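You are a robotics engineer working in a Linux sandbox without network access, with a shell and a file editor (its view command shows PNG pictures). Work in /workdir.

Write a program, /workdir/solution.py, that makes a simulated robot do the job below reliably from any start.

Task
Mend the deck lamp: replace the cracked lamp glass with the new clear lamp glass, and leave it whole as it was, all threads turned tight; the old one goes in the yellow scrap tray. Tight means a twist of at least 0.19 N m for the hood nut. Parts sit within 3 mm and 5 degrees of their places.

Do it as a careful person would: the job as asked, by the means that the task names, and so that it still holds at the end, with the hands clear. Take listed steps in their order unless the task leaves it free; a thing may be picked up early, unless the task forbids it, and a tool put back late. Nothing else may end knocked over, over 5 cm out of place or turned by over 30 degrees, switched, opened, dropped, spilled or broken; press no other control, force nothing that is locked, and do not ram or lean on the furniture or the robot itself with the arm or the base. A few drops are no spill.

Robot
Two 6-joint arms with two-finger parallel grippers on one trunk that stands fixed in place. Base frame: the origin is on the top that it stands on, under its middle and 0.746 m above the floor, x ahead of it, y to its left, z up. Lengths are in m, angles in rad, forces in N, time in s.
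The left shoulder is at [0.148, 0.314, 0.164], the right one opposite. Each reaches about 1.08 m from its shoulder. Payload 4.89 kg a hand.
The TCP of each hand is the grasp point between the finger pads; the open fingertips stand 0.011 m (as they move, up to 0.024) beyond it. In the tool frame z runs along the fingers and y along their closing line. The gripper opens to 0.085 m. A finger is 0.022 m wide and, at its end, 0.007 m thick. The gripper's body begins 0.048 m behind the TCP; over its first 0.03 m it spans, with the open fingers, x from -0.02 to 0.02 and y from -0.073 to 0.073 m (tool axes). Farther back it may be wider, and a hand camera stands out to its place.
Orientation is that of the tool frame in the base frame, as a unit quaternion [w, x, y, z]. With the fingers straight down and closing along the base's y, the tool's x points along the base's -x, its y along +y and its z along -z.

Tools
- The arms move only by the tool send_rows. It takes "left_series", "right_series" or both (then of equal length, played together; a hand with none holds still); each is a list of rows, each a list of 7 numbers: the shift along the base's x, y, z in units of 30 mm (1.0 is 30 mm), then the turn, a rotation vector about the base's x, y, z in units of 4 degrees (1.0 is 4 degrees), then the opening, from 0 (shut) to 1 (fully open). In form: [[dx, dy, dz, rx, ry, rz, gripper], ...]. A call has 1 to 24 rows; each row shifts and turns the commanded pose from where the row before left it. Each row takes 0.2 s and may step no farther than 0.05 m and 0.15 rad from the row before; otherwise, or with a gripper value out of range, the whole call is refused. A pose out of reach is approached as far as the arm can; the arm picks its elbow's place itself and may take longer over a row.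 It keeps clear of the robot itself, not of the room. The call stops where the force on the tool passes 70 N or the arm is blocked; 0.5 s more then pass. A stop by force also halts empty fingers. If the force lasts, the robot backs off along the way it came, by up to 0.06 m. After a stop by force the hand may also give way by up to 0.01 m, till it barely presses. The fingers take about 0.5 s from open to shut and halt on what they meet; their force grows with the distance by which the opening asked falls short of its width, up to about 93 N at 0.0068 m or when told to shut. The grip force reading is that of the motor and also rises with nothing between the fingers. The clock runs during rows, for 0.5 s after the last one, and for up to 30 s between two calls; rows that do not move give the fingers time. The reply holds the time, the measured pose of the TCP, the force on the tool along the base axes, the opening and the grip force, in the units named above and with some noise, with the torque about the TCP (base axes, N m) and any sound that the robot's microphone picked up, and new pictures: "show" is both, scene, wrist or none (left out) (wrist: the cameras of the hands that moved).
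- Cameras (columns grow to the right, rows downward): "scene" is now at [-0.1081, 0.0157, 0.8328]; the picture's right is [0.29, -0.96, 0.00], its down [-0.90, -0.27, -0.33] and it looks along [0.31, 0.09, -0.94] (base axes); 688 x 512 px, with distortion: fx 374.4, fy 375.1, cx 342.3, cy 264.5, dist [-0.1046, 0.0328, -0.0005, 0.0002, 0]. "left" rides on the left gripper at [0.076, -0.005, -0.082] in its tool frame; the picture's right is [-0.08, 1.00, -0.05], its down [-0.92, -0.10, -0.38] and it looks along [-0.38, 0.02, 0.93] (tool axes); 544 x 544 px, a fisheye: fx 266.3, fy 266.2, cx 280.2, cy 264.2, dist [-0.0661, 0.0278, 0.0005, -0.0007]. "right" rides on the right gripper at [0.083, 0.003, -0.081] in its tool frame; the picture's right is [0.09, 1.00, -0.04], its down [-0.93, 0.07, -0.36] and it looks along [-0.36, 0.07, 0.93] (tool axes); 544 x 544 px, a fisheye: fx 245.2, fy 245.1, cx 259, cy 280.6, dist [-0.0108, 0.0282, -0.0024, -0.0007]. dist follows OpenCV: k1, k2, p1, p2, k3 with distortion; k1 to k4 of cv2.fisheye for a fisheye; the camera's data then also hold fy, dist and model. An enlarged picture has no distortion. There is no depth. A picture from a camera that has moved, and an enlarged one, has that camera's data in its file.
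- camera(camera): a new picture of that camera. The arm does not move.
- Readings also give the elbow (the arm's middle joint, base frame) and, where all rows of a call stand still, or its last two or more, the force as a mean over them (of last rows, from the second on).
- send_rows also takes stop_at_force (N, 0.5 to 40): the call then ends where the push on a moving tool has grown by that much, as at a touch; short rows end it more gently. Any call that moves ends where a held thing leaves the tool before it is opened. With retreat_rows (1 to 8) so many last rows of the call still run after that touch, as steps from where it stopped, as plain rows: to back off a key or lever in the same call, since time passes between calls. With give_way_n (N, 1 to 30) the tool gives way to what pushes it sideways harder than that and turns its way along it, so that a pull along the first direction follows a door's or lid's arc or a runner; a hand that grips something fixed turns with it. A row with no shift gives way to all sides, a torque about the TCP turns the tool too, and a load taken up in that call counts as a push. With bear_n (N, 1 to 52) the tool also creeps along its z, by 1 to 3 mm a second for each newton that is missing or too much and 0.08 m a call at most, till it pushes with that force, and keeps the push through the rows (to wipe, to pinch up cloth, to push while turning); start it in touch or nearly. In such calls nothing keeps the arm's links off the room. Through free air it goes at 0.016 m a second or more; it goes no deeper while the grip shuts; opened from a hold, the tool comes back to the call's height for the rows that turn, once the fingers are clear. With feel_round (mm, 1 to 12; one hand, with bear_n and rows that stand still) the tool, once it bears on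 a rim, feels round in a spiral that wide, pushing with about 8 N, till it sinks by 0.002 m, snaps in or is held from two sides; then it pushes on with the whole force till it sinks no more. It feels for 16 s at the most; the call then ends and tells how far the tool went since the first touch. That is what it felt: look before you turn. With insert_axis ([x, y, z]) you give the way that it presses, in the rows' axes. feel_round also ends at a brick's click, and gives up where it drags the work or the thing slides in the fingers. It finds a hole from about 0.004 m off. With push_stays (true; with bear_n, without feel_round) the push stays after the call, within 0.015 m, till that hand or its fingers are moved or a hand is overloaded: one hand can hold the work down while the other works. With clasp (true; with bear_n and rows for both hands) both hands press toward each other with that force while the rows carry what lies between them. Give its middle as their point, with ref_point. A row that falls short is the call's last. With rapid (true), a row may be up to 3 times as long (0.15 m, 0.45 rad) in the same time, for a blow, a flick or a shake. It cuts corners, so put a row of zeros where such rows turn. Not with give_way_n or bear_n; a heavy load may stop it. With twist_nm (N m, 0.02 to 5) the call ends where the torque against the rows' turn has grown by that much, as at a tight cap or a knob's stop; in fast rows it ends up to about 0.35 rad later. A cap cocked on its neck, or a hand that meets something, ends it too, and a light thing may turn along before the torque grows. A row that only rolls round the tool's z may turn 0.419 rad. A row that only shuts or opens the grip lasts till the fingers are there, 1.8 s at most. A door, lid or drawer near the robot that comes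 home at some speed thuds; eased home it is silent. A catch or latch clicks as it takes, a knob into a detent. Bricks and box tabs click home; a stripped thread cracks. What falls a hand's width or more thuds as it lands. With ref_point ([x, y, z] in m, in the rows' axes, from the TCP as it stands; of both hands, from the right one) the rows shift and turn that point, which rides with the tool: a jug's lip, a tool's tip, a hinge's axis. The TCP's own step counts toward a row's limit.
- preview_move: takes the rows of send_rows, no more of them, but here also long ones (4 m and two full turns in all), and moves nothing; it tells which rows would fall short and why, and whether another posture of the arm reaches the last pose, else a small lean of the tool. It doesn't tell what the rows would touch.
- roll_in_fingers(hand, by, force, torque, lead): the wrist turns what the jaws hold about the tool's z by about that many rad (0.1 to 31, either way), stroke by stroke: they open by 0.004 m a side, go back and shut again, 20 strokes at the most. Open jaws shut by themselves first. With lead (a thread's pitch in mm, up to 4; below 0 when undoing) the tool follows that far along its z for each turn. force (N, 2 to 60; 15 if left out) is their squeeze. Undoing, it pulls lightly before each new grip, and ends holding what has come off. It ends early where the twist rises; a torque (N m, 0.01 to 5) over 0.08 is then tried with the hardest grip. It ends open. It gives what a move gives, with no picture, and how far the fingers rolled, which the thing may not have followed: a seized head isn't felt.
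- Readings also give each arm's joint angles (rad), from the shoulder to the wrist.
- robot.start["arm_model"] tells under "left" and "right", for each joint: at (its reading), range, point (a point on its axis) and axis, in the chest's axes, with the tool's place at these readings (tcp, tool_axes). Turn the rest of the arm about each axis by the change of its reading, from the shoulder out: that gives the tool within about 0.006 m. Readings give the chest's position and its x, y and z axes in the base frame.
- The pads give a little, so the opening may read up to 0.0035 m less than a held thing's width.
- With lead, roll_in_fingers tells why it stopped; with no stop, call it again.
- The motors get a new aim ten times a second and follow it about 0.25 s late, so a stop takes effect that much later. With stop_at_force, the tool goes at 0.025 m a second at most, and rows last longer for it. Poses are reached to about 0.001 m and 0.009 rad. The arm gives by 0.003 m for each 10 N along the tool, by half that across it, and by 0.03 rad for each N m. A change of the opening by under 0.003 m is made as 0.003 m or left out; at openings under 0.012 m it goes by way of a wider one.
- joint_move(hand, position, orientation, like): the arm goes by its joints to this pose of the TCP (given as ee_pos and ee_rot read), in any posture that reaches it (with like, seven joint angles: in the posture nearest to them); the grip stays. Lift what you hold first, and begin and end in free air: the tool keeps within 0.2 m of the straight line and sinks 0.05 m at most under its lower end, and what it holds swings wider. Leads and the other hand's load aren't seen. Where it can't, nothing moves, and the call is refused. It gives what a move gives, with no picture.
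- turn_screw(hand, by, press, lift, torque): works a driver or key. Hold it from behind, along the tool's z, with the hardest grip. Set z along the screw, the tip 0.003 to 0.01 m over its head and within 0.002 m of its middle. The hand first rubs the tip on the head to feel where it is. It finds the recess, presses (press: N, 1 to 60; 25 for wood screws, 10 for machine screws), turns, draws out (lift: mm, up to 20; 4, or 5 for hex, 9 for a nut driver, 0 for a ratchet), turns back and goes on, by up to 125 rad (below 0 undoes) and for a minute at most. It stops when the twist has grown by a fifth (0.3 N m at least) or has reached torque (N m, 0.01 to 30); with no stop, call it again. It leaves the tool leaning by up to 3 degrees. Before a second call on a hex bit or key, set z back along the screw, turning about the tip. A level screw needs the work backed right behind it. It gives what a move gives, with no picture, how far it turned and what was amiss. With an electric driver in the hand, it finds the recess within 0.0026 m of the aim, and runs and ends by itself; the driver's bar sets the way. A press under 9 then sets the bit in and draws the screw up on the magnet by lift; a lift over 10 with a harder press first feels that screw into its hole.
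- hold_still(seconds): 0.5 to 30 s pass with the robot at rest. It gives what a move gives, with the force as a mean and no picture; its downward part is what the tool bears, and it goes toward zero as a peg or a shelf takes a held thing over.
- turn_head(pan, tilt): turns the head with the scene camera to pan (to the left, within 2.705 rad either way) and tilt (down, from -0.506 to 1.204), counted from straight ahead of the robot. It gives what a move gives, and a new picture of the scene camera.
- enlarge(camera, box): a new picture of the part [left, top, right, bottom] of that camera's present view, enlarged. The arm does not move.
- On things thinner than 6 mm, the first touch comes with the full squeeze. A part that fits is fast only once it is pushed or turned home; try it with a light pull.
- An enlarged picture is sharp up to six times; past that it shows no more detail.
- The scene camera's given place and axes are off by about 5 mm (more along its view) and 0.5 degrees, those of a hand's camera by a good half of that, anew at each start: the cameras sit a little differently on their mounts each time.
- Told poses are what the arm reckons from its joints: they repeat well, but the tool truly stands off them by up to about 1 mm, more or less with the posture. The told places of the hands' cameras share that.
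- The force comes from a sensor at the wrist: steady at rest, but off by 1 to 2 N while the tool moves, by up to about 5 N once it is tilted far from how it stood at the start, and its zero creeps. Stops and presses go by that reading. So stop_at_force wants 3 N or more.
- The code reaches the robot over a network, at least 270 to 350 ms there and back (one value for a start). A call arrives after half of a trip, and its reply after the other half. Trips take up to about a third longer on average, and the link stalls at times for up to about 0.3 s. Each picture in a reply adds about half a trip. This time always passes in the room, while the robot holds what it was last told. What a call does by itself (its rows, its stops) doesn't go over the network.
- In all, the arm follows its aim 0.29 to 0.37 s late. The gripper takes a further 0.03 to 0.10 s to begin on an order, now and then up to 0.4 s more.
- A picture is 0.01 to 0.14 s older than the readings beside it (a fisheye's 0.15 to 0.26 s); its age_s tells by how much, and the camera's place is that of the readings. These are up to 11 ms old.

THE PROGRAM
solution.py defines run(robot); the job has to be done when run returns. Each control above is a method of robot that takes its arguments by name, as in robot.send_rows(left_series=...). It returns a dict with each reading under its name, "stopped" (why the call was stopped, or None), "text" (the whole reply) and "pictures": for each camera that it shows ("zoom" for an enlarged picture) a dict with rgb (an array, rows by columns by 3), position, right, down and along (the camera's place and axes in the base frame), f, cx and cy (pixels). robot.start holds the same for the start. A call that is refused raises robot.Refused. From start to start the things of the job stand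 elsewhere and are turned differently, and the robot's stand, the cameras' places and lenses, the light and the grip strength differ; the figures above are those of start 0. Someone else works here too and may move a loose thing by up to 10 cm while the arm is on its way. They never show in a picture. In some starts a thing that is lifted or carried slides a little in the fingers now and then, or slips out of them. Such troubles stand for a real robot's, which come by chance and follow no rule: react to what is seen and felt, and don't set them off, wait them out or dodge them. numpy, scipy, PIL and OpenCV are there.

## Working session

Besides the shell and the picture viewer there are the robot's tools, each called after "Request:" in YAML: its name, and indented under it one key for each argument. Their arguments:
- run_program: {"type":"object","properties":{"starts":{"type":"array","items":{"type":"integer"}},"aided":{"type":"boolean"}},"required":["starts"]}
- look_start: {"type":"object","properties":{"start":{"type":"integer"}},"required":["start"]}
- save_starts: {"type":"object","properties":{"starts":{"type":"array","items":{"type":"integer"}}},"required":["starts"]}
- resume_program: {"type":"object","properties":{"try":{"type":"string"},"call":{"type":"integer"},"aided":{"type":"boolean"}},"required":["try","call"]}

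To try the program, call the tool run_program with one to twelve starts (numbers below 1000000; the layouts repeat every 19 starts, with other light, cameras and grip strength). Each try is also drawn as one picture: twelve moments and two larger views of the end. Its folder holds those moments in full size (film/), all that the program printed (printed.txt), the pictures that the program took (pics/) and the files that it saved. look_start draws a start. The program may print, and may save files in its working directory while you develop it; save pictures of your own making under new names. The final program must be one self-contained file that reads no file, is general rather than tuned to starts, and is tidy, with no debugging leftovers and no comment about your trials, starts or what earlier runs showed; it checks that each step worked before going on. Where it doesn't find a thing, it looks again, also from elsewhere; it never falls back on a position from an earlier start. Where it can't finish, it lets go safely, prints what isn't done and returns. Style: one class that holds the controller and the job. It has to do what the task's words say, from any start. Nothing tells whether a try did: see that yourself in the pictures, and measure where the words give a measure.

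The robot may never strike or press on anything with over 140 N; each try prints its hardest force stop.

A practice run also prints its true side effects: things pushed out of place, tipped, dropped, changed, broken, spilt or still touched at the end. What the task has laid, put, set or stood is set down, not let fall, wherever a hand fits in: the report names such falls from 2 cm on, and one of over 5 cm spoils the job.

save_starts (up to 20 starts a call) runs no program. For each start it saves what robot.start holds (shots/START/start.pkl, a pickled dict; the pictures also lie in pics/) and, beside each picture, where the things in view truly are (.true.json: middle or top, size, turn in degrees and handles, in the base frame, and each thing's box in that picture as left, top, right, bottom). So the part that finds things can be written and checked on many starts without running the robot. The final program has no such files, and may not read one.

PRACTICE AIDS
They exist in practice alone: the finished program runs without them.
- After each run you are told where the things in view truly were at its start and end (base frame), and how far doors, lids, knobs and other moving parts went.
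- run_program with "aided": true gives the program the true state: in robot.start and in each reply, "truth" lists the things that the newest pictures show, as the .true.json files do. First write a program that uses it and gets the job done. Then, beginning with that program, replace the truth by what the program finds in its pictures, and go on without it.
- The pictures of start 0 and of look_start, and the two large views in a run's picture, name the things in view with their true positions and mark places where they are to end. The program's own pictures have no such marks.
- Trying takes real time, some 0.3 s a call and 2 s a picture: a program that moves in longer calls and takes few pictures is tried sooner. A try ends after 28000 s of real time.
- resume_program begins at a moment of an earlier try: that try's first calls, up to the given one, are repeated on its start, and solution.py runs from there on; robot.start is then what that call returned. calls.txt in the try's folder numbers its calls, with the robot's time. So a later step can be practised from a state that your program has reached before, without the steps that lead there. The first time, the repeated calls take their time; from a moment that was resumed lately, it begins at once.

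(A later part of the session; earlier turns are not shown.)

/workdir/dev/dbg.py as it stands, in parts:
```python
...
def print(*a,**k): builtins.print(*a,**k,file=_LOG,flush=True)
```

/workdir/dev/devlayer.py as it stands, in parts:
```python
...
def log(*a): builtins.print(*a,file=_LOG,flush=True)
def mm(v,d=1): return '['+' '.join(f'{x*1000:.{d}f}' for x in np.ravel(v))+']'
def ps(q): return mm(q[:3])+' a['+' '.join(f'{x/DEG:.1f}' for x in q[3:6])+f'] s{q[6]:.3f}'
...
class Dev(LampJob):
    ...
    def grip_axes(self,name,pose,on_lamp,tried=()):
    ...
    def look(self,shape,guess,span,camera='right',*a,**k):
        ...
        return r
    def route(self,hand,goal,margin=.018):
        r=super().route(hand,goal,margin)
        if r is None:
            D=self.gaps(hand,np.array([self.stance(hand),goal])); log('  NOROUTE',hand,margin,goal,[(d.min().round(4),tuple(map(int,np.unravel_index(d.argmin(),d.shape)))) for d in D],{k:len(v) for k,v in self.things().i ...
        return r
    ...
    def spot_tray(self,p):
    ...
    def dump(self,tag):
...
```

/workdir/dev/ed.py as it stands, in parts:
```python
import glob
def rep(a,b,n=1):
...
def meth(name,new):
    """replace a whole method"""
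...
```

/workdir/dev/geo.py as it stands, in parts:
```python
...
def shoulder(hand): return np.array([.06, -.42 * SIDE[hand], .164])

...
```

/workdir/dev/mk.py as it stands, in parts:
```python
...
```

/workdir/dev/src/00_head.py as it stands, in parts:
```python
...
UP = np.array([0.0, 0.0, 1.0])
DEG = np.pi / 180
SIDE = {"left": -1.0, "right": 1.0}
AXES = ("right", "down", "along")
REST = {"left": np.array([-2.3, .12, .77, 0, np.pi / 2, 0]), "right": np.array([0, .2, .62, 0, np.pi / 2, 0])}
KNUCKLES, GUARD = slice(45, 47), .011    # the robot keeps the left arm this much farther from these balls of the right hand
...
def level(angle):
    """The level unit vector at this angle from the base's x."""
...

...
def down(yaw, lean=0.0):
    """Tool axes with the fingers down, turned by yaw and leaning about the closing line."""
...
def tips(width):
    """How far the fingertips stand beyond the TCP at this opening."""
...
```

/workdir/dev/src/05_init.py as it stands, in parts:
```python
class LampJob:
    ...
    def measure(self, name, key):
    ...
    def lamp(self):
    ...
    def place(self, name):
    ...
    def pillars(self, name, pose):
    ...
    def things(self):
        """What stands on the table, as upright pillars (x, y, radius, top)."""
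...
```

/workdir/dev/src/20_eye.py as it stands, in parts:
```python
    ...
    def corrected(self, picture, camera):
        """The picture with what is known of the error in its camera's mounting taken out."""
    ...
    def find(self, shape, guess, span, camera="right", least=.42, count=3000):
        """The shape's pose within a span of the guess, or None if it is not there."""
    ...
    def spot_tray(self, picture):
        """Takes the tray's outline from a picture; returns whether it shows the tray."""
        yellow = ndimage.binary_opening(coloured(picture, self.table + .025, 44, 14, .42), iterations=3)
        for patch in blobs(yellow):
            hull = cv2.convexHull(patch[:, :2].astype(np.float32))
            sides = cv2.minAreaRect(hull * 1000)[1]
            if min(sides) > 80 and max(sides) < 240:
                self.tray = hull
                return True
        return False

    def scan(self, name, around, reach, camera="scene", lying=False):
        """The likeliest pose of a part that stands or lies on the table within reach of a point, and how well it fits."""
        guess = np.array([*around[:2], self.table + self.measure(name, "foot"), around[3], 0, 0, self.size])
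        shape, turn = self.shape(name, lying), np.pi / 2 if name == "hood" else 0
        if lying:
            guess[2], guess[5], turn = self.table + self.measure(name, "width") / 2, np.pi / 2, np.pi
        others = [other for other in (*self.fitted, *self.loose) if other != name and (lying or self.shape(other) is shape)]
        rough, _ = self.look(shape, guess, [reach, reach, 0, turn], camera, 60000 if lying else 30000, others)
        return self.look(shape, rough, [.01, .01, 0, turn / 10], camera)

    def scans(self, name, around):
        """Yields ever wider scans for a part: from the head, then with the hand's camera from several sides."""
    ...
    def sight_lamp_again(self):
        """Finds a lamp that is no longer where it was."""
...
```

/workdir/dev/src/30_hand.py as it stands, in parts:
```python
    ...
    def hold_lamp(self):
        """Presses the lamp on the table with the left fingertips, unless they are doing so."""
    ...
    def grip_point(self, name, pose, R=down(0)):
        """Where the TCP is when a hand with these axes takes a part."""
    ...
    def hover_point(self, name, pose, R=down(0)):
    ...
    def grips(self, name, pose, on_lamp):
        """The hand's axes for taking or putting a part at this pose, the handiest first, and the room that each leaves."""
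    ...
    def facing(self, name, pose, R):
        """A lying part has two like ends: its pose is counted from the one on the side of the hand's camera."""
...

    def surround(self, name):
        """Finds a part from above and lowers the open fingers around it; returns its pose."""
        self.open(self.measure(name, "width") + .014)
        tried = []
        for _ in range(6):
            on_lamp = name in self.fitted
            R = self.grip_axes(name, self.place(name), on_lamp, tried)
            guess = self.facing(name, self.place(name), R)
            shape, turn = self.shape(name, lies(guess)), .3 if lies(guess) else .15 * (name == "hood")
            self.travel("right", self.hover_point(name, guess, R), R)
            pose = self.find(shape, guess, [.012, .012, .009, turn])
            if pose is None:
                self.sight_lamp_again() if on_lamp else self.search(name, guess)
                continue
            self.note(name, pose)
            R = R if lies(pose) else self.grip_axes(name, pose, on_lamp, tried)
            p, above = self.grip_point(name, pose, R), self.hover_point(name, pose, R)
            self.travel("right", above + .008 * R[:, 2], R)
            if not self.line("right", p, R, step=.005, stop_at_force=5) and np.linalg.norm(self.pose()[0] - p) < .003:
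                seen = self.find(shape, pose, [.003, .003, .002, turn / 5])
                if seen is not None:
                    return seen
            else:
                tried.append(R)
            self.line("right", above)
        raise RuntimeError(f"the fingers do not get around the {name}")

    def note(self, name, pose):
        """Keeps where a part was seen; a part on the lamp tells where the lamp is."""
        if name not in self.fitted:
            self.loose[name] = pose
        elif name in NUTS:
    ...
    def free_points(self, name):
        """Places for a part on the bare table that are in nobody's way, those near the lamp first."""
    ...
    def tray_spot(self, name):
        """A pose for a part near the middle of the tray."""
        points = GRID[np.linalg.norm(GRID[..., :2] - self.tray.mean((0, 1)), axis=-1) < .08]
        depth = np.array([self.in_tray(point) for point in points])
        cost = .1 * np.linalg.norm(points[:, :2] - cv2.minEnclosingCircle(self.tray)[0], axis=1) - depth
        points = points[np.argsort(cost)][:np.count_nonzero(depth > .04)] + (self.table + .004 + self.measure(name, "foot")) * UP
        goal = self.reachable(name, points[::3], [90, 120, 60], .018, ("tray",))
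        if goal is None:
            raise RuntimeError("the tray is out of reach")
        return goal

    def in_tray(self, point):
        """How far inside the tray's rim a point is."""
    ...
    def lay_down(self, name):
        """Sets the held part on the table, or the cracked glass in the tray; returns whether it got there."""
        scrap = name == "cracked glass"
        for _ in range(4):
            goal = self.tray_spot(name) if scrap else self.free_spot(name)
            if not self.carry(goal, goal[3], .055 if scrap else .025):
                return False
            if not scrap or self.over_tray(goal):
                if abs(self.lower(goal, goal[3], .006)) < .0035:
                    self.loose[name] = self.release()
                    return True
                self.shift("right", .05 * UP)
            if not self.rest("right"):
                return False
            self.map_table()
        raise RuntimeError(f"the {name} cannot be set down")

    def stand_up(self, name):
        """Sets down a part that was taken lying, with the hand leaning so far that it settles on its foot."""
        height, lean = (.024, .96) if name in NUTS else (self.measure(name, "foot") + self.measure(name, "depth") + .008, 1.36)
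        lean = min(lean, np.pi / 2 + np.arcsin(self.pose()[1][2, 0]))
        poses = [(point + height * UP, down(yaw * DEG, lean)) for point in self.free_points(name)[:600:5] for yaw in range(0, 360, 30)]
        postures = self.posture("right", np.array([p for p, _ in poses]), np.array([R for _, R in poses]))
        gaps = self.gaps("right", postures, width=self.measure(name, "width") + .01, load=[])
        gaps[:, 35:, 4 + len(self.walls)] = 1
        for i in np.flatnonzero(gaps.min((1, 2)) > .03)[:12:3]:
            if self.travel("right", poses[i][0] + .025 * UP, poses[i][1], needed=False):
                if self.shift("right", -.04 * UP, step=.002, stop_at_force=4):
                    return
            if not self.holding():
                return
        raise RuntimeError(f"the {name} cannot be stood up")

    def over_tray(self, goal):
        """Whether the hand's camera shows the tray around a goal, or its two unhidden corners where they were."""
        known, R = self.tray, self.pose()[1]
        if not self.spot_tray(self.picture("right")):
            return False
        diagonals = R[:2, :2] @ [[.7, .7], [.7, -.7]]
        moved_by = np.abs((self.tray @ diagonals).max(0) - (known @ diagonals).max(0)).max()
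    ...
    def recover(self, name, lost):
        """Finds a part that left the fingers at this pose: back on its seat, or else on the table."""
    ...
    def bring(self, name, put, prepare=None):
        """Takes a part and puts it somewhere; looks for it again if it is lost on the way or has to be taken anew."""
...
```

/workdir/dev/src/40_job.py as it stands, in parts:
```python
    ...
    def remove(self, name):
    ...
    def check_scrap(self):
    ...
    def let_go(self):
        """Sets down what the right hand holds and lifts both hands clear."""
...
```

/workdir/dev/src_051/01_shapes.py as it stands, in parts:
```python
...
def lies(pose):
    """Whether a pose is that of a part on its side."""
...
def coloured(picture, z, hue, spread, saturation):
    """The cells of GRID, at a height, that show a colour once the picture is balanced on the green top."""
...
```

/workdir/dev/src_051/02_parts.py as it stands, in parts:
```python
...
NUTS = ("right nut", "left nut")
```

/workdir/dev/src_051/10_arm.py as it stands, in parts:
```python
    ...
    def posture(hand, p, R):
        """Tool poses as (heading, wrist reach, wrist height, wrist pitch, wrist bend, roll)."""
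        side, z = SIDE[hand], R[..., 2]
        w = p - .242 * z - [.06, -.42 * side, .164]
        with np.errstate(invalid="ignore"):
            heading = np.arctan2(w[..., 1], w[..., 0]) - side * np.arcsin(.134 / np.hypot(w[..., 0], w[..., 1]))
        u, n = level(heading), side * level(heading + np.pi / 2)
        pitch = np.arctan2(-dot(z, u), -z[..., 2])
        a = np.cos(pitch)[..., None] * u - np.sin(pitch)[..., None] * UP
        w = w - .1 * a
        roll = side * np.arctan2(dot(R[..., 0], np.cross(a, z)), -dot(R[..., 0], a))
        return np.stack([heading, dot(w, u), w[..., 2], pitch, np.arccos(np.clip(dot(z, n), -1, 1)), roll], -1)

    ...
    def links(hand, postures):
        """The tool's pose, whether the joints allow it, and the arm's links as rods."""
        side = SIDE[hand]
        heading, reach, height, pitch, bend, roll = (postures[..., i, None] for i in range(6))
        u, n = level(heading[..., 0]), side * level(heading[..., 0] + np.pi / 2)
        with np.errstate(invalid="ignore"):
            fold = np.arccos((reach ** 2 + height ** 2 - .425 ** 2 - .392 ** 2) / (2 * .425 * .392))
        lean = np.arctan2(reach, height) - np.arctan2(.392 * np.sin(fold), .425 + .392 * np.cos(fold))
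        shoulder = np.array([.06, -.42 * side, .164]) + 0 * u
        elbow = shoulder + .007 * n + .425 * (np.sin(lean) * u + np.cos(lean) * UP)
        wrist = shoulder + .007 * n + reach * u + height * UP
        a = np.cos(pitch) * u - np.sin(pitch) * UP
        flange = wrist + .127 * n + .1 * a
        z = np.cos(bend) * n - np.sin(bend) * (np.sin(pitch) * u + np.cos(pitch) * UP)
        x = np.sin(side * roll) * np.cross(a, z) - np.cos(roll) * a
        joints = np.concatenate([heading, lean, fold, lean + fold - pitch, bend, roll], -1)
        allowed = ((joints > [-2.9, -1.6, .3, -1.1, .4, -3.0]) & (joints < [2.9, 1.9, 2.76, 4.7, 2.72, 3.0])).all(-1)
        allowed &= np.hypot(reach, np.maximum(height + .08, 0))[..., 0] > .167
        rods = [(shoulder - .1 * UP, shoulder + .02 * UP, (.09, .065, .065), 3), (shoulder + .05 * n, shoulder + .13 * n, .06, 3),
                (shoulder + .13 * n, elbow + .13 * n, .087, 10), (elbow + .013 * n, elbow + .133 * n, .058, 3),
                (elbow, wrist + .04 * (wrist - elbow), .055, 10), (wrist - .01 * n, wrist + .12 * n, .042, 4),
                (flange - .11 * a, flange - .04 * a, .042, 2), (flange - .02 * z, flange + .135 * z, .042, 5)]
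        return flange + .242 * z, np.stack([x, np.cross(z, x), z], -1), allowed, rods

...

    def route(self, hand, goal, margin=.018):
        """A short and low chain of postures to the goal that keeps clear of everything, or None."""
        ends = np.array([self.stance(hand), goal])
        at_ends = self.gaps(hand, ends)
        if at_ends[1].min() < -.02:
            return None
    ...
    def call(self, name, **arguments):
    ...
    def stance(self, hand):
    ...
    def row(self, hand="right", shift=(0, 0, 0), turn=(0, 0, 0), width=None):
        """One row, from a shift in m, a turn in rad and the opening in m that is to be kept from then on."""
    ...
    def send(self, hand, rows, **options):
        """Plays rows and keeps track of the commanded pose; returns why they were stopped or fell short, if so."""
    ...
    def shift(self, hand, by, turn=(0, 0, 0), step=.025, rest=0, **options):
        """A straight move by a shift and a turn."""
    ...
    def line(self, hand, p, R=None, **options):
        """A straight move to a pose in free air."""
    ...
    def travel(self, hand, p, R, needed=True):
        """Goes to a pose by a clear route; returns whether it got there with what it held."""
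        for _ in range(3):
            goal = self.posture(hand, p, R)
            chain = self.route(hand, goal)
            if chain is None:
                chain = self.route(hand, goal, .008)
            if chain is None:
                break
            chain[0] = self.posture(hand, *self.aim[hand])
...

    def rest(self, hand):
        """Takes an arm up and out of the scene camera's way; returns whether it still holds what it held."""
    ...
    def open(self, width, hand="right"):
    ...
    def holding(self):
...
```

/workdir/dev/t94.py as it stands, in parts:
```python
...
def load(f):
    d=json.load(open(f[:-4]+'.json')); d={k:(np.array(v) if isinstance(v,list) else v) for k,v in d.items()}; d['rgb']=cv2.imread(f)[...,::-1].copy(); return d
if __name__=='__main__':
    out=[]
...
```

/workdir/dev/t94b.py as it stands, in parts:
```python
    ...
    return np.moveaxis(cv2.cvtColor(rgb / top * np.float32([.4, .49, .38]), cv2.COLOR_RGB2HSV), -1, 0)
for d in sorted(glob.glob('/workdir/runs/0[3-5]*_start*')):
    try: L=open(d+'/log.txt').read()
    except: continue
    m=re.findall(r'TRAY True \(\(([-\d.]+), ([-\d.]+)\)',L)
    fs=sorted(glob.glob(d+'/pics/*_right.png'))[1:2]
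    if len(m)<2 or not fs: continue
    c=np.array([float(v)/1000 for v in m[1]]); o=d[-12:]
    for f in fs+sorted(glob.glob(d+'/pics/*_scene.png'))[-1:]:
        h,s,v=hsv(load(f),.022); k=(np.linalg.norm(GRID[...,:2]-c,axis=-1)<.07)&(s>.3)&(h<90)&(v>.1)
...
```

```bash
cd /workdir/dev; cp -r src src_053; cat > e10.py <<'EOF'
from ed import *
rep("self.table + .025, 44, 14, .42)","self.table + .025, 47, 19, .42)")
rep('''        for _ in range(4):
            goal = self.tray_spot(name) if scrap''','''        for attempt in range(5):
            goal = self.tray_spot(name) if scrap''')
rep("            if not scrap or self.over_tray(goal):","            if not scrap or attempt > 1 or self.over_tray(goal):")
rep("        return self.look(shape, rough, [.01, .01, 0, turn / 10], camera)","        return self.look(shape, rough, [.01, .01, 0, turn / 10], camera, hidden=others)")
rep('''        cost = .1 * np.linalg.norm(points[:, :2] - cv2.minEnclosingCircle(self.tray)[0], axis=1) - depth
''','''        cost = .1 * np.linalg.norm(points[:, :2] - cv2.minEnclosingCircle(self.tray)[0], axis=1) - depth
        cost += 2 * np.maximum(.215 - np.linalg.norm((points - SHOULDER["right"])[:, :2], axis=1), 0)
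''')
rep('''"""A pose for a part near the middle of the tray."""''','''"""A pose for a part near the middle of the tray, out of the sweep of the right shoulder."""''')
rep('''AXES = ("right", "down", "along")
''','''SHOULDER = {hand: np.array([.06, -.42 * side, .164]) for hand, side in SIDE.items()}
AXES = ("right", "down", "along")
''')
rep("w = p - .242 * z - [.06, -.42 * side, .164]","w = p - .242 * z - SHOULDER[hand]")
rep("shoulder = np.array([.06, -.42 * side, .164]) + 0 * u","shoulder = SHOULDER[hand] + 0 * u")
rep('''            chain = self.route(hand, goal)
            if chain is None:
                chain = self.route(hand, goal, .008)
            if chain is None:
''','''            routes = (self.route(hand, goal, margin) for margin in (.018, .008, .004))
            chain = next((chain for chain in routes if chain is not None), None)
            if chain is None:
''')
rep("def route(self, hand, goal, margin=.018):","def route(self, hand, goal, margin):")
meth('stand_up','''
    def stand_up(self, name):
        """Sets down a part that was taken lying, with the hand leaning so far that it settles on its foot."""
        height, lean = (.024, .96) if name in NUTS else (self.measure(name, "foot") + self.measure(name, "depth") + .008, 1.32)
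        lean, width = min(lean, np.pi / 2 + np.arcsin(self.pose()[1][2, 0])), self.measure(name, "width") + .01
        points, choices = self.free_points(name)[::3] + height * UP, []
        from_above = np.minimum(self.room("right", [(p, down(np.pi / 2)) for p in points], width=width, load=[]), .03)
        for R in (down(yaw * DEG, lean) for yaw in range(0, 360, 20)):
            gaps = self.gaps("right", self.posture("right", points, R), width=width, load=[])
            gaps[:, 35:, 4 + len(self.walls)] = 1
            room = np.minimum(gaps.min((1, 2)), from_above)
            swing = abs(self.posture("right", points[room.argmax()], R)[0] - self.stance("right")[0])
            if room.max() > .012:
                choices.append((.008 * swing - room.max(), points[room.argmax()], R))
        for _, p, R in sorted(choices, key=lambda choice: choice[0]):
            if self.travel("right", p + .025 * UP, R, needed=False):
                if self.shift("right", -.04 * UP, step=.002, stop_at_force=4):
                    return
            if not self.holding():
                return
        raise RuntimeError(f"the {name} cannot be stood up")
''')
rep('''    def surround(self, name):
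''','''    def drag_clear(self, name):
        """Draws a nut or a lying glass away from what stands beside it, with the fingertips astride its top."""
        pose, ways = self.loose[name], level(np.radians(range(0, 360, 15)))
        x, y, _, top = self.pillars(name, pose)[0]
        others = np.array([q for key, group in self.things().items() if key != name for q in group])
        space = sum((cdist([x, y] + far * ways[:, :2], others[:, :2]) - others[:, 2]).min(1) for far in (.01, .03))
        away, width = ways[space.argmax()], .35 * self.measure(name, "width")
        axis = pose[3] if lies(pose) else np.arctan2(away[1], away[0])
        p = np.array([x, y, top + tips(width)]) + .008 * (level(axis) @ away) * level(axis)
        choices = [down(axis), down(axis + np.pi)]
        self.open(width)
        if self.travel("right", p + .012 * UP, choices[self.room("right", [(p, R) for R in choices], skip=[name]).argmax()], False):
            if self.shift("right", -.022 * UP, step=.002, stop_at_force=4):
                self.shift("right", .03 * away, step=.003, bear_n=5)
                self.aim["right"] = self.pose()
                pose[:3] += .03 * away
            self.shift("right", .03 * UP, step=.005)

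    def surround(self, name):
''')
meth('surround','''
    def surround(self, name):
        """Finds a part from above and lowers the open fingers around it; returns its pose."""
        tried, empty = [], []
        for _ in range(7):
            on_lamp, guess = name in self.fitted, self.place(name)
            if not on_lamp and (name in NUTS or lies(guess)) and self.grips(name, guess, False)[1].max() < .002 * len(tried):
                self.drag_clear(name)
            self.open(self.measure(name, "width") + .014)
            R = self.grip_axes(name, self.place(name), on_lamp, tried)
            guess = self.facing(name, self.place(name), R)
            shape, turn = self.shape(name, lies(guess)), .3 if lies(guess) else .15 * (name == "hood")
            self.travel("right", self.hover_point(name, guess, R), R)
            pose = self.find(shape, guess, [.012, .012, .009, turn])
            if pose is None:
                empty.append(guess)
                self.sight_lamp_again() if on_lamp else self.search(name, guess, empty)
                continue
            self.note(name, pose)
            R = R if lies(pose) else self.grip_axes(name, pose, on_lamp, tried)
            p, above = self.grip_point(name, pose, R), self.hover_point(name, pose, R)
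            self.travel("right", above + .008 * R[:, 2], R)
            if not self.line("right", p, R, step=.005, stop_at_force=5) and np.linalg.norm(self.pose()[0] - p) < .003:
                seen = self.find(shape, pose, [.003, .003, .002, turn / 5])
                if seen is not None:
                    return seen
            else:
                tried.append(R)
            self.line("right", above)
        raise RuntimeError(f"the fingers do not get around the {name}")
''')
meth('search','''
    def search(self, name, around, empty=()):
        """Looks for a part till the best fit is good enough, where the hand can get and has not looked in vain."""
        self.fitted.discard(name)
        self.loose.pop(name, None)
        best, best_fit = None, 0.0
        for found, enough in self.scans(name, around):
            for pose, fit in found:
                middle = self.middle(name, pose)
                fit -= .08 * lies(pose) + .1 * sum(np.linalg.norm(middle - self.middle(name, old)) < .006 for old in empty)
                beside = np.linalg.norm((middle - self.lamp()[:3])[:2]) > .08 * self.size
                if fit > best_fit and beside and self.grips(name, pose, False)[1].max() > -.03:
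                    best, best_fit = pose, fit
            if best_fit >= enough:
                self.loose[name] = best
                return
        raise RuntimeError(f"the {name} is not to be seen")
''')
EOF
python3 e10.py; sed -i 's/def route(self,hand,goal,margin=.018):/def route(self,hand,goal,margin):/' devlayer.py
cat > t94c.py <<'EOF'
exec(open('t94.py').read().split("if __name__")[0])
import pickle
class Rb: pass
worst=[]
for d in sorted(glob.glob('/workdir/runs/0[3-5]*_start*')):
    try: L=open(d+'/log.txt').read()
    except: continue
    import re,base64,zlib
    st=glob.glob(d+'/state_*_s7.b64')
    if not st: continue
    S=pickle.loads(zlib.decompress(base64.b64decode(open(st[0]).read())))
    j=LampJob.__new__(LampJob); j.__dict__.update(S); old=cv2.minAreaRect(j.tray*1000); o=d[-12:]+f' {np.round(old[0])} {np.round(sorted(old[1]))}'
    for f in sorted(glob.glob(d+'/pics/*_scene.png'))[2:]:
        r=j.spot_tray(j.corrected(load(f),'scene')); n=cv2.minAreaRect(j.tray*1000); o+=f' | {r} {np.round(np.subtract(n[0],old[0]))} {np.round(sorted(n[1]))}'
    for f in sorted(glob.glob(d+'/pics/*_right.png'))[1:2]:
        r=j.spot_tray(j.corrected(load(f),'right')); o+=f' || {r} depth {j.in_tray(np.array(old[0])/1000):.3f}'
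    print(o[:200] if len(o)<200 else o[:140]+o[-60:])
EOF
python3 t94c.py
```

```text
/030_start19 [ 170. -116.] [144. 164.] | True [0. 0.] [144. 164.] | True [0. 0.] [144. 164.] | True [0. 0.] [144. 164.] | True [0. 0.] [144.] [144. 164.] | True [0. 0.] [144. 164.] || True depth 0.072
/030_start21 [178. -57.] [147. 165.] | True [-1.  0.] [151. 170.] | True [-1.  0.] [151. 169.] | True [-1.  0.] [151. 169.] || True depth 0.076
/030_start22 [ 102. -220.] [125. 174.] | True [-2. -8.] [144. 179.] | True [-2. -6.] [140. 179.] | True [-2. -8.] [144. 179.] || True depth 0.086
/030_start24 [ 124. -186.] [148. 176.] | True [0. 0.] [148. 176.] | True [ 0. -2.] [152. 176.] | True [0. 0.] [148. 176.] || True depth 0.074
/030_start25 [ 142. -150.] [140. 172.] | True [ 0. -2.] [144. 180.] | True [ 0. -2.] [144. 180.] | True [ 0. -2.] [144. 180.] || True depth 0.070
/030_start27 [  79. -246.] [138. 177.] | True [0. 1.] [140. 181.] | True [0. 1.] [140. 181.] | True [0. 1.] [140. 181.] || True depth 0.074
/030_start29 [ 111. -199.] [145. 187.] | True [1. 1.] [147. 190.] | True [1. 1.] [147. 190.] | True [1. 1.] [147. 190.] || True depth 0.076
/030_start31 [  92. -144.] [153. 178.] | True [ 0. -0.] [153. 179.] | True [ 0. -0.] [153. 179.] | True [ 0. -0.] [154. 179.] || True depth 0.077
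/030_start34 [  87. -151.] [154. 176.] | True [ 0. -0.] [155. 176.] | True [ 0. -0.] [155. 176.] | True [-0. -0.] [155. 176.] || True depth 0.075
s/030_start7 [  59. -230.] [129. 179.] | True [1. 6.] [128. 184.] | True [1. 6.] [128. 184.] | True [1. 6.] [128. 184.] || True depth 0.069
/033_start19 [ 170. -116.] [144. 164.] | True [0. 0.] [144. 164.] | True [0. 0.] [144. 164.] | True [0. 0.] [144. 164.] | True [0. 0.] [144.] [144. 164.] | True [0. 0.] [144. 164.] || True depth 0.072
/033_start20 [ 169. -135.] [144. 168.] | True [-0.  0.] [148. 172.] | True [-0.  0.] [148. 172.] | True [-0. -0.] [148. 172.] || True depth 0.072
/033_start21 [177. -56.] [148. 166.] | True [-0.  0.] [151. 170.] | True [-0.  0.] [151. 170.] | True [-0.  0.] [151. 170.] || True depth 0.076
/033_start22 [ 102. -218.] [120. 174.] | True [-2. -7.] [140. 179.] | True [-2. -7.] [140. 179.] | True [-2. -7.] [140. 179.] || True depth 0.086
/033_start23 [ 146. -146.] [140. 172.] | True [-2.  2.] [144. 176.] | True [0. 2.] [144. 180.] | True [0. 2.] [144. 180.] || True depth 0.066
/033_start24 [ 124. -186.] [148. 176.] | True [0. 0.] [148. 176.] | True [ 0. -2.] [152. 176.] | True [ 0. -2.] [152. 176.] || True depth 0.074
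/033_start29 [ 111. -199.] [145. 187.] | True [1. 1.] [147. 190.] | True [1. 1.] [147. 190.] | True [1. 1.] [147. 190.] | True [1. 1.] [147. 190.] || True depth 0.076
/033_start30 [ 117. -222.] [136. 182.] | True [0. 0.] [136. 182.] | True [0. 0.] [136. 182.] | True [0. 0.] [136. 182.] || True depth 0.075
/033_start31 [  93. -144.] [153. 179.] | True [0. 0.] [153. 179.] | True [ 0. -0.] [154. 179.] | True [0. 0.] [154. 179.] || True depth 0.077
/033_start32 [ 133. -147.] [144. 184.] | True [-1. -1.] [144. 184.] | True [-1. -1.] [144. 184.] | True [-1. -1.] [144. 184.] || True depth 0.070
/033_start33 [168. -34.] [134. 186.] | True [-0.  0.] [138. 189.] | True [-0.  0.] [138. 189.] | True [-0.  0.] [137. 189.] || True depth 0.069
/033_start35 [ 188. -103.] [134. 192.] | True [0. 0.] [134. 192.] | True [0. 0.] [134. 192.] | True [ 0. -0.] [134. 193.] || True depth 0.066
/037_start36 [ 136. -167.] [151. 174.] | True [-0. -1.] [155. 177.] | True [-0. -1.] [155. 177.] | True [-0. -1.] [155. 177.] | True [-0. -1[155. 177.] | True [-0. -1.] [155. 177.] || True depth 0.027
/037_start37 [ 120. -170.] [157. 181.] | True [ 0. -0.] [159. 184.] | True [0. 0.] [159. 184.] | True [ 0. -0.] [159. 184.] || True depth 0.073
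/037_start39 [ 170. -130.] [142. 166.] | True [0. 0.] [143. 168.] | True [0. 0.] [144. 168.] | True [0. 0.] [143. 168.] || True depth 0.074
/037_start40 [177. -54.] [150. 168.] | True [0. 0.] [150. 167.] | True [0. 0.] [150. 168.] | True [-0.  0.] [150. 167.] || True depth 0.078
/037_start41 [  99. -227.] [130. 176.] | True [-0. -2.] [138. 180.] | True [-1. -3.] [138. 179.] | True [-0. -3.] [138. 181.] || True depth 0.079
/037_start42 [ 144. -144.] [144. 176.] | True [0. 0.] [144. 176.] | True [0. 0.] [144. 176.] | True [0. 0.] [144. 176.] || True depth 0.068
/037_start43 [ 124. -188.] [148. 175.] | True [0. 2.] [148. 176.] | True [0. 2.] [148. 176.] | True [0. 2.] [148. 176.] || True depth 0.072
/037_start44 [ 140. -150.] [140. 176.] | True [0. 0.] [140. 176.] | True [0. 0.] [140. 176.] | True [0. 0.] [140. 176.] | True [0. 0.] [140.] [140. 176.] | True [0. 0.] [140. 176.] || True depth 0.022
/037_start45 [  61. -233.] [129. 181.] | True [-0. -1.] [134. 183.] | True [ 0. -1.] [133. 183.] | True [ 0. -1.] [133. 184.] || True depth 0.067
/037_start46 [  81. -242.] [136. 178.] | True [1. 0.] [137. 179.] | True [1. 0.] [137. 179.] | True [0. 1.] [136. 180.] || True depth 0.076
/037_start48 [ 111. -201.] [143. 187.] | True [0. 1.] [146. 191.] | True [0. 1.] [146. 191.] | True [0. 0.] [146. 191.] || True depth 0.075
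/039_start63 [ 142. -152.] [144. 180.] | True [0. 0.] [144. 180.] | True [0. 0.] [144. 180.] | True [0. 0.] [144. 180.] || True depth 0.018
/040_start51 [ 132. -148.] [144. 184.] | True [2. 0.] [144. 188.] | True [2. 0.] [144. 188.] | True [2. 0.] [144. 188.] || True depth 0.070
/040_start52 [168. -33.] [138. 190.] | True [0. 0.] [138. 190.] | True [0. 0.] [138. 190.]
/040_start56 [ 120. -170.] [159. 184.] | True [0. 0.] [160. 186.] | True [0. 0.] [160. 186.]
/040_start57 [ 172. -116.] [144. 168.] | True [0. 0.] [144. 168.] | True [0. 0.] [144. 168.] | True [0. 0.] [144. 168.] | False [0. 0.] [144[144. 168.] | False [0. 0.] [144. 168.] || False depth 0.072
/042_start57 [ 172. -116.] [144. 168.]
/044_start60 [ 100. -226.] [135. 176.] | True [-0.  0.] [135. 178.] | True [1. 1.] [134. 179.] | True [1. 0.] [134. 179.] || True depth 0.082
/044_start61 [ 144. -144.] [144. 176.] | True [0. 0.] [144. 176.] | True [0. 0.] [144. 176.] | True [0. 0.] [144. 176.] || True depth 0.068
/044_start62 [ 126. -186.] [144. 168.] | True [0. 2.] [144. 172.] | True [ 1. -1.] [149. 170.] | True [-0.  1.] [145. 169.] || True depth 0.064
/044_start64 [  60. -226.] [132. 184.] | True [0. 0.] [132. 184.] | True [0. 0.] [132. 184.] | True [0. 0.] [132. 184.] || True depth 0.074
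/044_start65 [  80. -241.] [126. 177.] | True [-0.  0.] [125. 177.] | True [0. 0.] [126. 177.] | True [-0. -0.] [126. 176.] || True depth 0.078
/044_start67 [ 114. -200.] [146. 190.] | True [0. 0.] [146. 190.] | True [0. 0.] [146. 190.] | True [0. 0.] [146. 190.] || True depth 0.076
/044_start68 [ 116. -219.] [134. 182.] | True [0. 0.] [134. 182.] | True [0. 1.] [136. 182.] | True [0. 0.] [134. 182.] | True [0. 0.] [134. 182.] || True depth 0.077
/044_start69 [  93. -148.] [154. 179.] | True [0. 0.] [154. 181.] | True [0. 0.] [154. 181.] | True [-0.  0.] [155. 180.] || True depth 0.068
/044_start70 [ 132. -146.] [140. 184.] | True [-1. -1.] [145. 186.] | True [-1. -0.] [146. 186.] | True [-1. -0.] [146. 185.] || True depth 0.072
/044_start71 [166. -34.] [135. 187.] | True [ 0. -0.] [136. 188.] | True [0. 0.] [135. 188.] | True [1. 0.] [136. 188.] || True depth 0.068
/044_start73 [ 185. -103.] [137. 194.] | True [0. 0.] [137. 194.] | True [0. 0.] [137. 194.] | True [ 0. -0.] [137. 195.] | True [0. 0.] [137. 194.] || True depth 0.066
047_start123 [ 116. -142.] [138. 165.] | True [0. 0.] [140. 169.] | True [-0. -0.] [140. 170.] | True [-1. -0.] [140. 169.] || True depth 0.068
/047_start66 [ 120. -142.] [139. 167.] | True [ 0. -0.] [142. 170.] | True [0. 0.] [142. 170.] | True [-0. -0.] [142. 171.] || True depth 0.068
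/047_start74 [ 134. -167.] [151. 175.] | True [-0. -0.] [152. 175.] | True [-0. -0.] [151. 175.] | True [-0. -0.] [152. 174.] || True depth 0.074
/047_start75 [ 122. -169.] [154. 176.] | True [0. 0.] [153. 176.] | True [0. 0.] [154. 176.] | True [ 0. -0.] [154. 176.] | True [-0.  0.] [153. 175.] | True [-1.  0.] [153. 174.] || True depth 0.025
/047_start77 [ 169. -133.] [144. 167.] | True [ 0. -0.] [146. 170.] | True [0. 0.] [145. 170.] | True [-0. -0.] [146. 169.] || True depth 0.073
/047_start78 [179. -55.] [152. 170.] | True [-0. -0.] [153. 172.] | True [ 0. -0.] [152. 171.] | True [-0. -1.] [152. 171.] || True depth 0.078
/051_start76 [ 171. -117.] [142. 164.] | True [1. 1.] [144. 168.] | True [1. 1.] [144. 168.] | True [1. 1.] [144. 168.] | True [1. 1.] [144. 168.] | True [1. 1.] [144. 168.] || True depth 0.071
/051_start79 [  96. -234.] [143. 178.] | True [ 0. -0.] [144. 178.] | True [0. 0.] [143. 178.] | True [0. 0.] [144. 178.] | True [0. 2.] [140. 178.] || True depth 0.081
/051_start80 [ 146. -142.] [140. 172.] | True [ 0. -2.] [144. 172.] | True [ 0. -2.] [144. 172.] | True [ 0. -2.] [144. 172.] | True [ 0. -2.] [144. 172.] || True depth 0.069
/051_start81 [ 127. -186.] [144. 171.] | True [-1.  0.] [148. 172.] | True [-1.  0.] [148. 172.] | True [-1.  0.] [148. 172.] | True [-1.  0.] [148. 172.] || True depth 0.071
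/051_start82 [ 138. -148.] [144. 180.] | True [ 0. -2.] [148. 180.] | True [ 0. -2.] [148. 180.] | True [ 0. -2.] [148. 180.] | True [ 0. -2.] [148. 180.] || True depth 0.025
/051_start83 [  55. -229.] [133. 183.] | True [ 0. -1.] [133. 185.] | True [ 1. -1.] [134. 185.] | True [ 0. -0.] [133. 184.] | True [ 1. -1.] [133. 184.] || True depth 0.071
/051_start84 [  81. -236.] [126. 180.] | True [-0.  1.] [126. 181.] | True [-0.  1.] [126. 181.] | True [ 1. -0.] [127. 182.] | True [ 0. -1.] [127. 180.] || True depth 0.088
/051_start86 [ 113. -201.] [146. 189.] | True [0. 1.] [147. 192.] | True [0. 0.] [148. 192.] | True [0. 0.] [148. 193.] | True [-0.  1.] [147. 191.] || True depth 0.075
/051_start87 [ 113. -226.] [138. 185.] | True [1. 2.] [138. 190.] | True [-0.  3.] [138. 188.] | True [-0.  3.] [138. 188.] | True [0. 0.] [139. 187.] || True depth 0.070
/051_start88 [  93. -147.] [155. 180.] | True [-0. -0.] [155. 181.] | True [-0.  0.] [155. 181.] | True [ 0. -1.] [157. 180.] | True [ 0. -0.] [156. 180.] || True depth 0.073
/051_start90 [167. -30.] [135. 188.] | True [ 0. -0.] [135. 188.] | True [-0.  0.] [135. 188.] | True [0. 0.] [135. 188.] | True [-0.  0.] [135. 188.] || True depth 0.072
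/051_start92 [ 186. -104.] [137. 194.] | True [0. 0.] [137. 195.] | True [0. 0.] [137. 195.] | True [0. 0.] [137. 194.] | True [0. 0.] [137. 194.] || True depth 0.066
053_start100 [ 122. -188.] [144. 172.] | True [2. 2.] [148. 176.] | True [2. 2.] [148. 176.] | True [2. 2.] [148. 176.] | True [2. 2.] [148. 176.] || True depth 0.072
/053_start71 [167. -35.] [135. 188.] | True [0. 0.] [136. 189.] | True [0. 0.] [135. 188.] | True [0. 0.] [135. 188.] | True [0. 0.] [136. 188.] || True depth 0.068
/053_start74 [ 134. -167.] [151. 174.] | True [ 0. -0.] [151. 175.] | True [ 0. -0.] [152. 175.] | True [-0. -0.] [152. 174.] | True [-0. -0.] [152. 174.] || True depth 0.074
/053_start79 [  97. -230.] [135. 178.] | True [-1. -4.] [144. 178.] | True [-1. -4.] [143. 178.] | True [0. 0.] [136. 178.] | True [-1. -4.] [144. 178.] || True depth 0.085
/053_start82 [ 138. -148.] [144. 180.] | True [ 0. -2.] [148. 180.] | True [ 0. -2.] [148. 180.] | True [ 0. -2.] [148. 180.] | True [ 0. -2.] [148. 180.] || True depth 0.072
/053_start86 [ 113. -201.] [146. 189.] | True [1. 1.] [148. 192.] | True [0. 0.] [148. 192.] | True [0. 0.] [148. 193.] | True [0. 1.] [147. 192.] || True depth 0.075
/053_start93 [ 134. -165.] [152. 173.] | True [-0. -1.] [153. 173.] | True [-0. -1.] [153. 173.] | True [-0. -1.] [153. 173.] | True [-0. -1.] [153. 173.] || True depth 0.077
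/053_start94 [ 123. -170.] [150. 172.] | True [-1.  1.] [154. 181.] | True [-1.  1.] [155. 180.] | True [-1.  1.] [155. 181.] | True [-1.  1[154. 181.] | True [-1.  1.] [154. 181.] || True depth 0.074
/053_start96 [ 166. -135.] [147. 169.] | True [1. 0.] [148. 171.] | True [1. 0.] [148. 171.] | True [1. 0.] [148. 172.] | True [1. 0.] [147. 171.] || True depth 0.072
/053_start97 [177. -56.] [147. 165.] | True [ 1. -0.] [151. 168.] | True [1. 0.] [150. 169.] | True [ 1. -0.] [151. 168.] | True [1. 0.] [150. 168.] || True depth 0.074
/053_start98 [ 102. -222.] [131. 175.] | True [-0. -2.] [137. 176.] | True [-0. -2.] [137. 176.] | True [ 0. -0.] [133. 176.] | True [ 0. -2.] [137. 177.] || True depth 0.080
/053_start99 [ 142. -142.] [140. 172.] | True [0. 0.] [140. 172.] | True [0. 0.] [140. 172.] | True [0. 0.] [140. 172.] | True [0. 0.] [140. 172.] || True depth 0.070
```

```bash
cd /workdir/dev; cat > t94d.py <<'EOF'
exec(open('t94.py').read().split("if __name__")[0])
out=[]
for d in ['037_start36','037_start44','047_start75','051_start82']:
    f=sorted(glob.glob(f'/workdir/runs/{d}/pics/*_right.png'))[1]
    p=load(f); ims=[cv2.resize(p['rgb'][...,::-1],(300,300))]
    for s in (.42,.34):
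        m=coloured(p,.022,47,19,s); o=ndimage.binary_opening(m,iterations=3)
        ims.append(cv2.resize(np.dstack([m,o,o])[30:160,90:220].astype(np.uint8)*255,(300,300),interpolation=0))
    out.append(np.vstack(ims))
cv2.imwrite('/tmp/a.png',np.hstack(out))
EOF
python3 t94d.py
```

```text
(no output)
```

View /tmp/a.png

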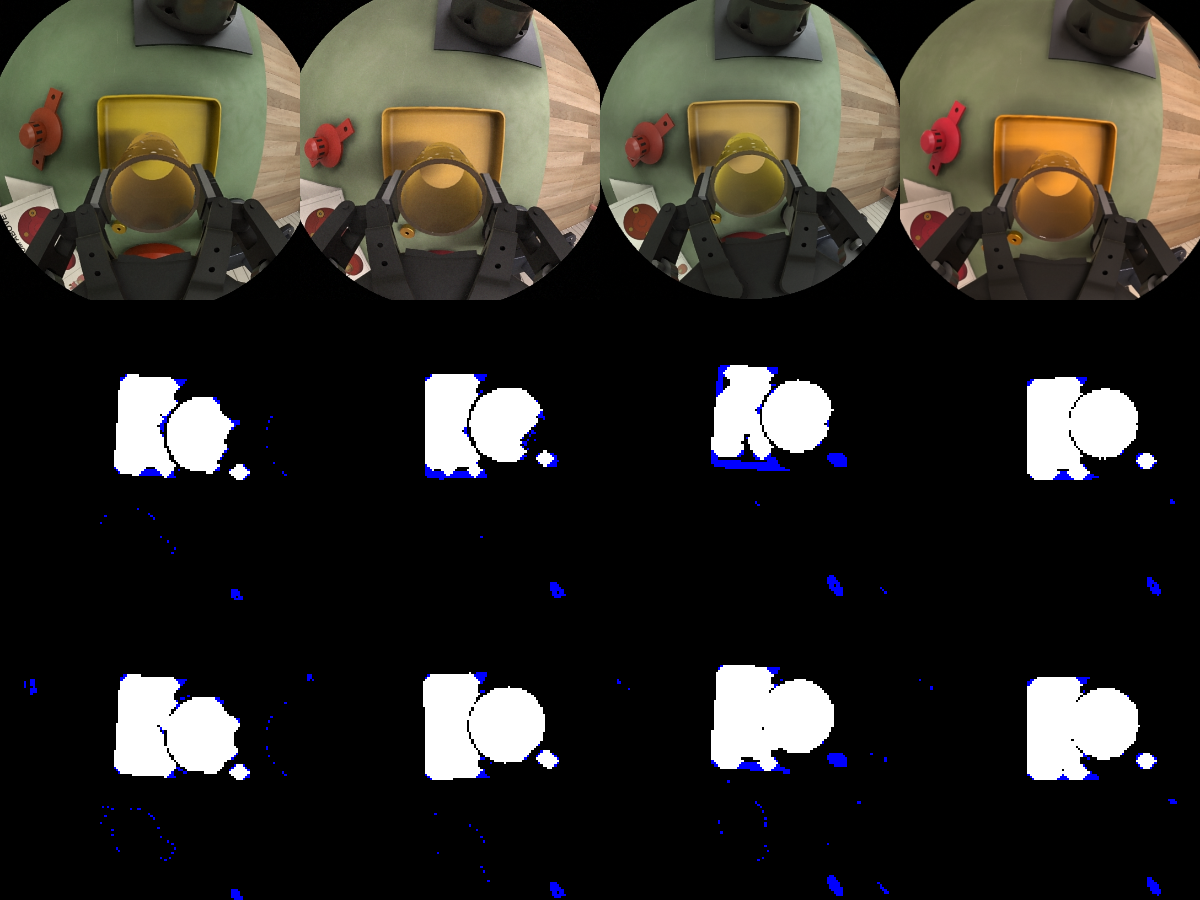

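```bash
cd /workdir/dev; python3 -c "
from ed import *
rep('47, 19, .42)','47, 19, .37)')"
cat > xdrop2.py <<'EOF'
ARM={'on':False}; RNG=None
def _send(self,hand,rows,**o):
    global RNG
    if RNG is None: RNG=np.random.default_rng(int(abs(self.lenses['scene']['f'])*1000)+SEED)
    f=sys._getframe(1)
    if ARM['on'] and self.held and f.f_code.co_name=='travel' and f.f_back.f_code.co_name=='carry':
        ARM['on']=False
        rows=list(rows)+[self.row()]*3
        k=int(RNG.integers(3,len(rows)+1)); n=len(rows); rows=[list(r) for r in rows[:k]]
        for r in rows[-2:]: r[6]=min(1,(self.width['right']+.008)/.085)
        LampJob.send(self,hand,rows,**o); self.aim[hand]=self.pose(hand); log('  INJECT',self.held[0],k,n,mm(self.pose()[0])); return 'left the tool'
    return LampJob.send(self,hand,rows,**o)
Dev.send=_send
def _recover(self,name,lost):
    self.lost=lost; self.dump('recover')
    try: LampJob.recover(self,name,lost)
    finally:
        T=list(self.truth); r=self.call('camera',camera='scene'); cv2.imwrite(f'r{self.n:04d}.jpg',r['pictures']['scene']['rgb'][...,::-1])
        key={'nut':'hood nut','hood':'lamp hood'}.get(name.split()[-1],name.split()[0])
        log('  OUTCOME',self.n,name,'SEAT' if name in self.fitted else ps(self.loose[name]) if name in self.loose else None,{(tuple(t['centre']),t['tilt']) for t in T+self.truth if key in t['name']})
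Dev.recover=_recover
def post(self):
    dead=set()
    def trial(name,f):
        if name in dead: return
        ARM['on']=True; n=self.n
        try: f(); log('  TRIAL ok',name,self.n-n)
        except (RuntimeError,self.robot.Refused) as e:
            log('  TRIAL FAILED',name,e); print('FAILED',name,e,n); dead.add(name); ARM['on']=False; self.let_go(); self.held=None; self.rest('right'); self.rest('left')
    def nut(name):
        self.hold_lamp(); self.bring(name,self.put_on); self.shift('right',.03*UP,step=.005)
    for name in NUTS:
        trial(name,lambda:nut(name)); trial(name,lambda:self.bring(name,self.lay_down))
    trial('hood',lambda:self.remove('hood'))
    if 'hood' in self.fitted: return
    trial('cracked glass',lambda:(self.remove('cracked glass'),self.check_scrap()))
    trial('clear glass',lambda:self.fit('clear glass'))
    for f in (self.fit,self.remove,self.fit): trial('hood',lambda:f('hood'))
    for name in NUTS: trial(name,lambda:nut(name))
SEED=0
EOF
python3 mk.py --last 6 --extra xdrop2.py
```

```text
1602 lines
```

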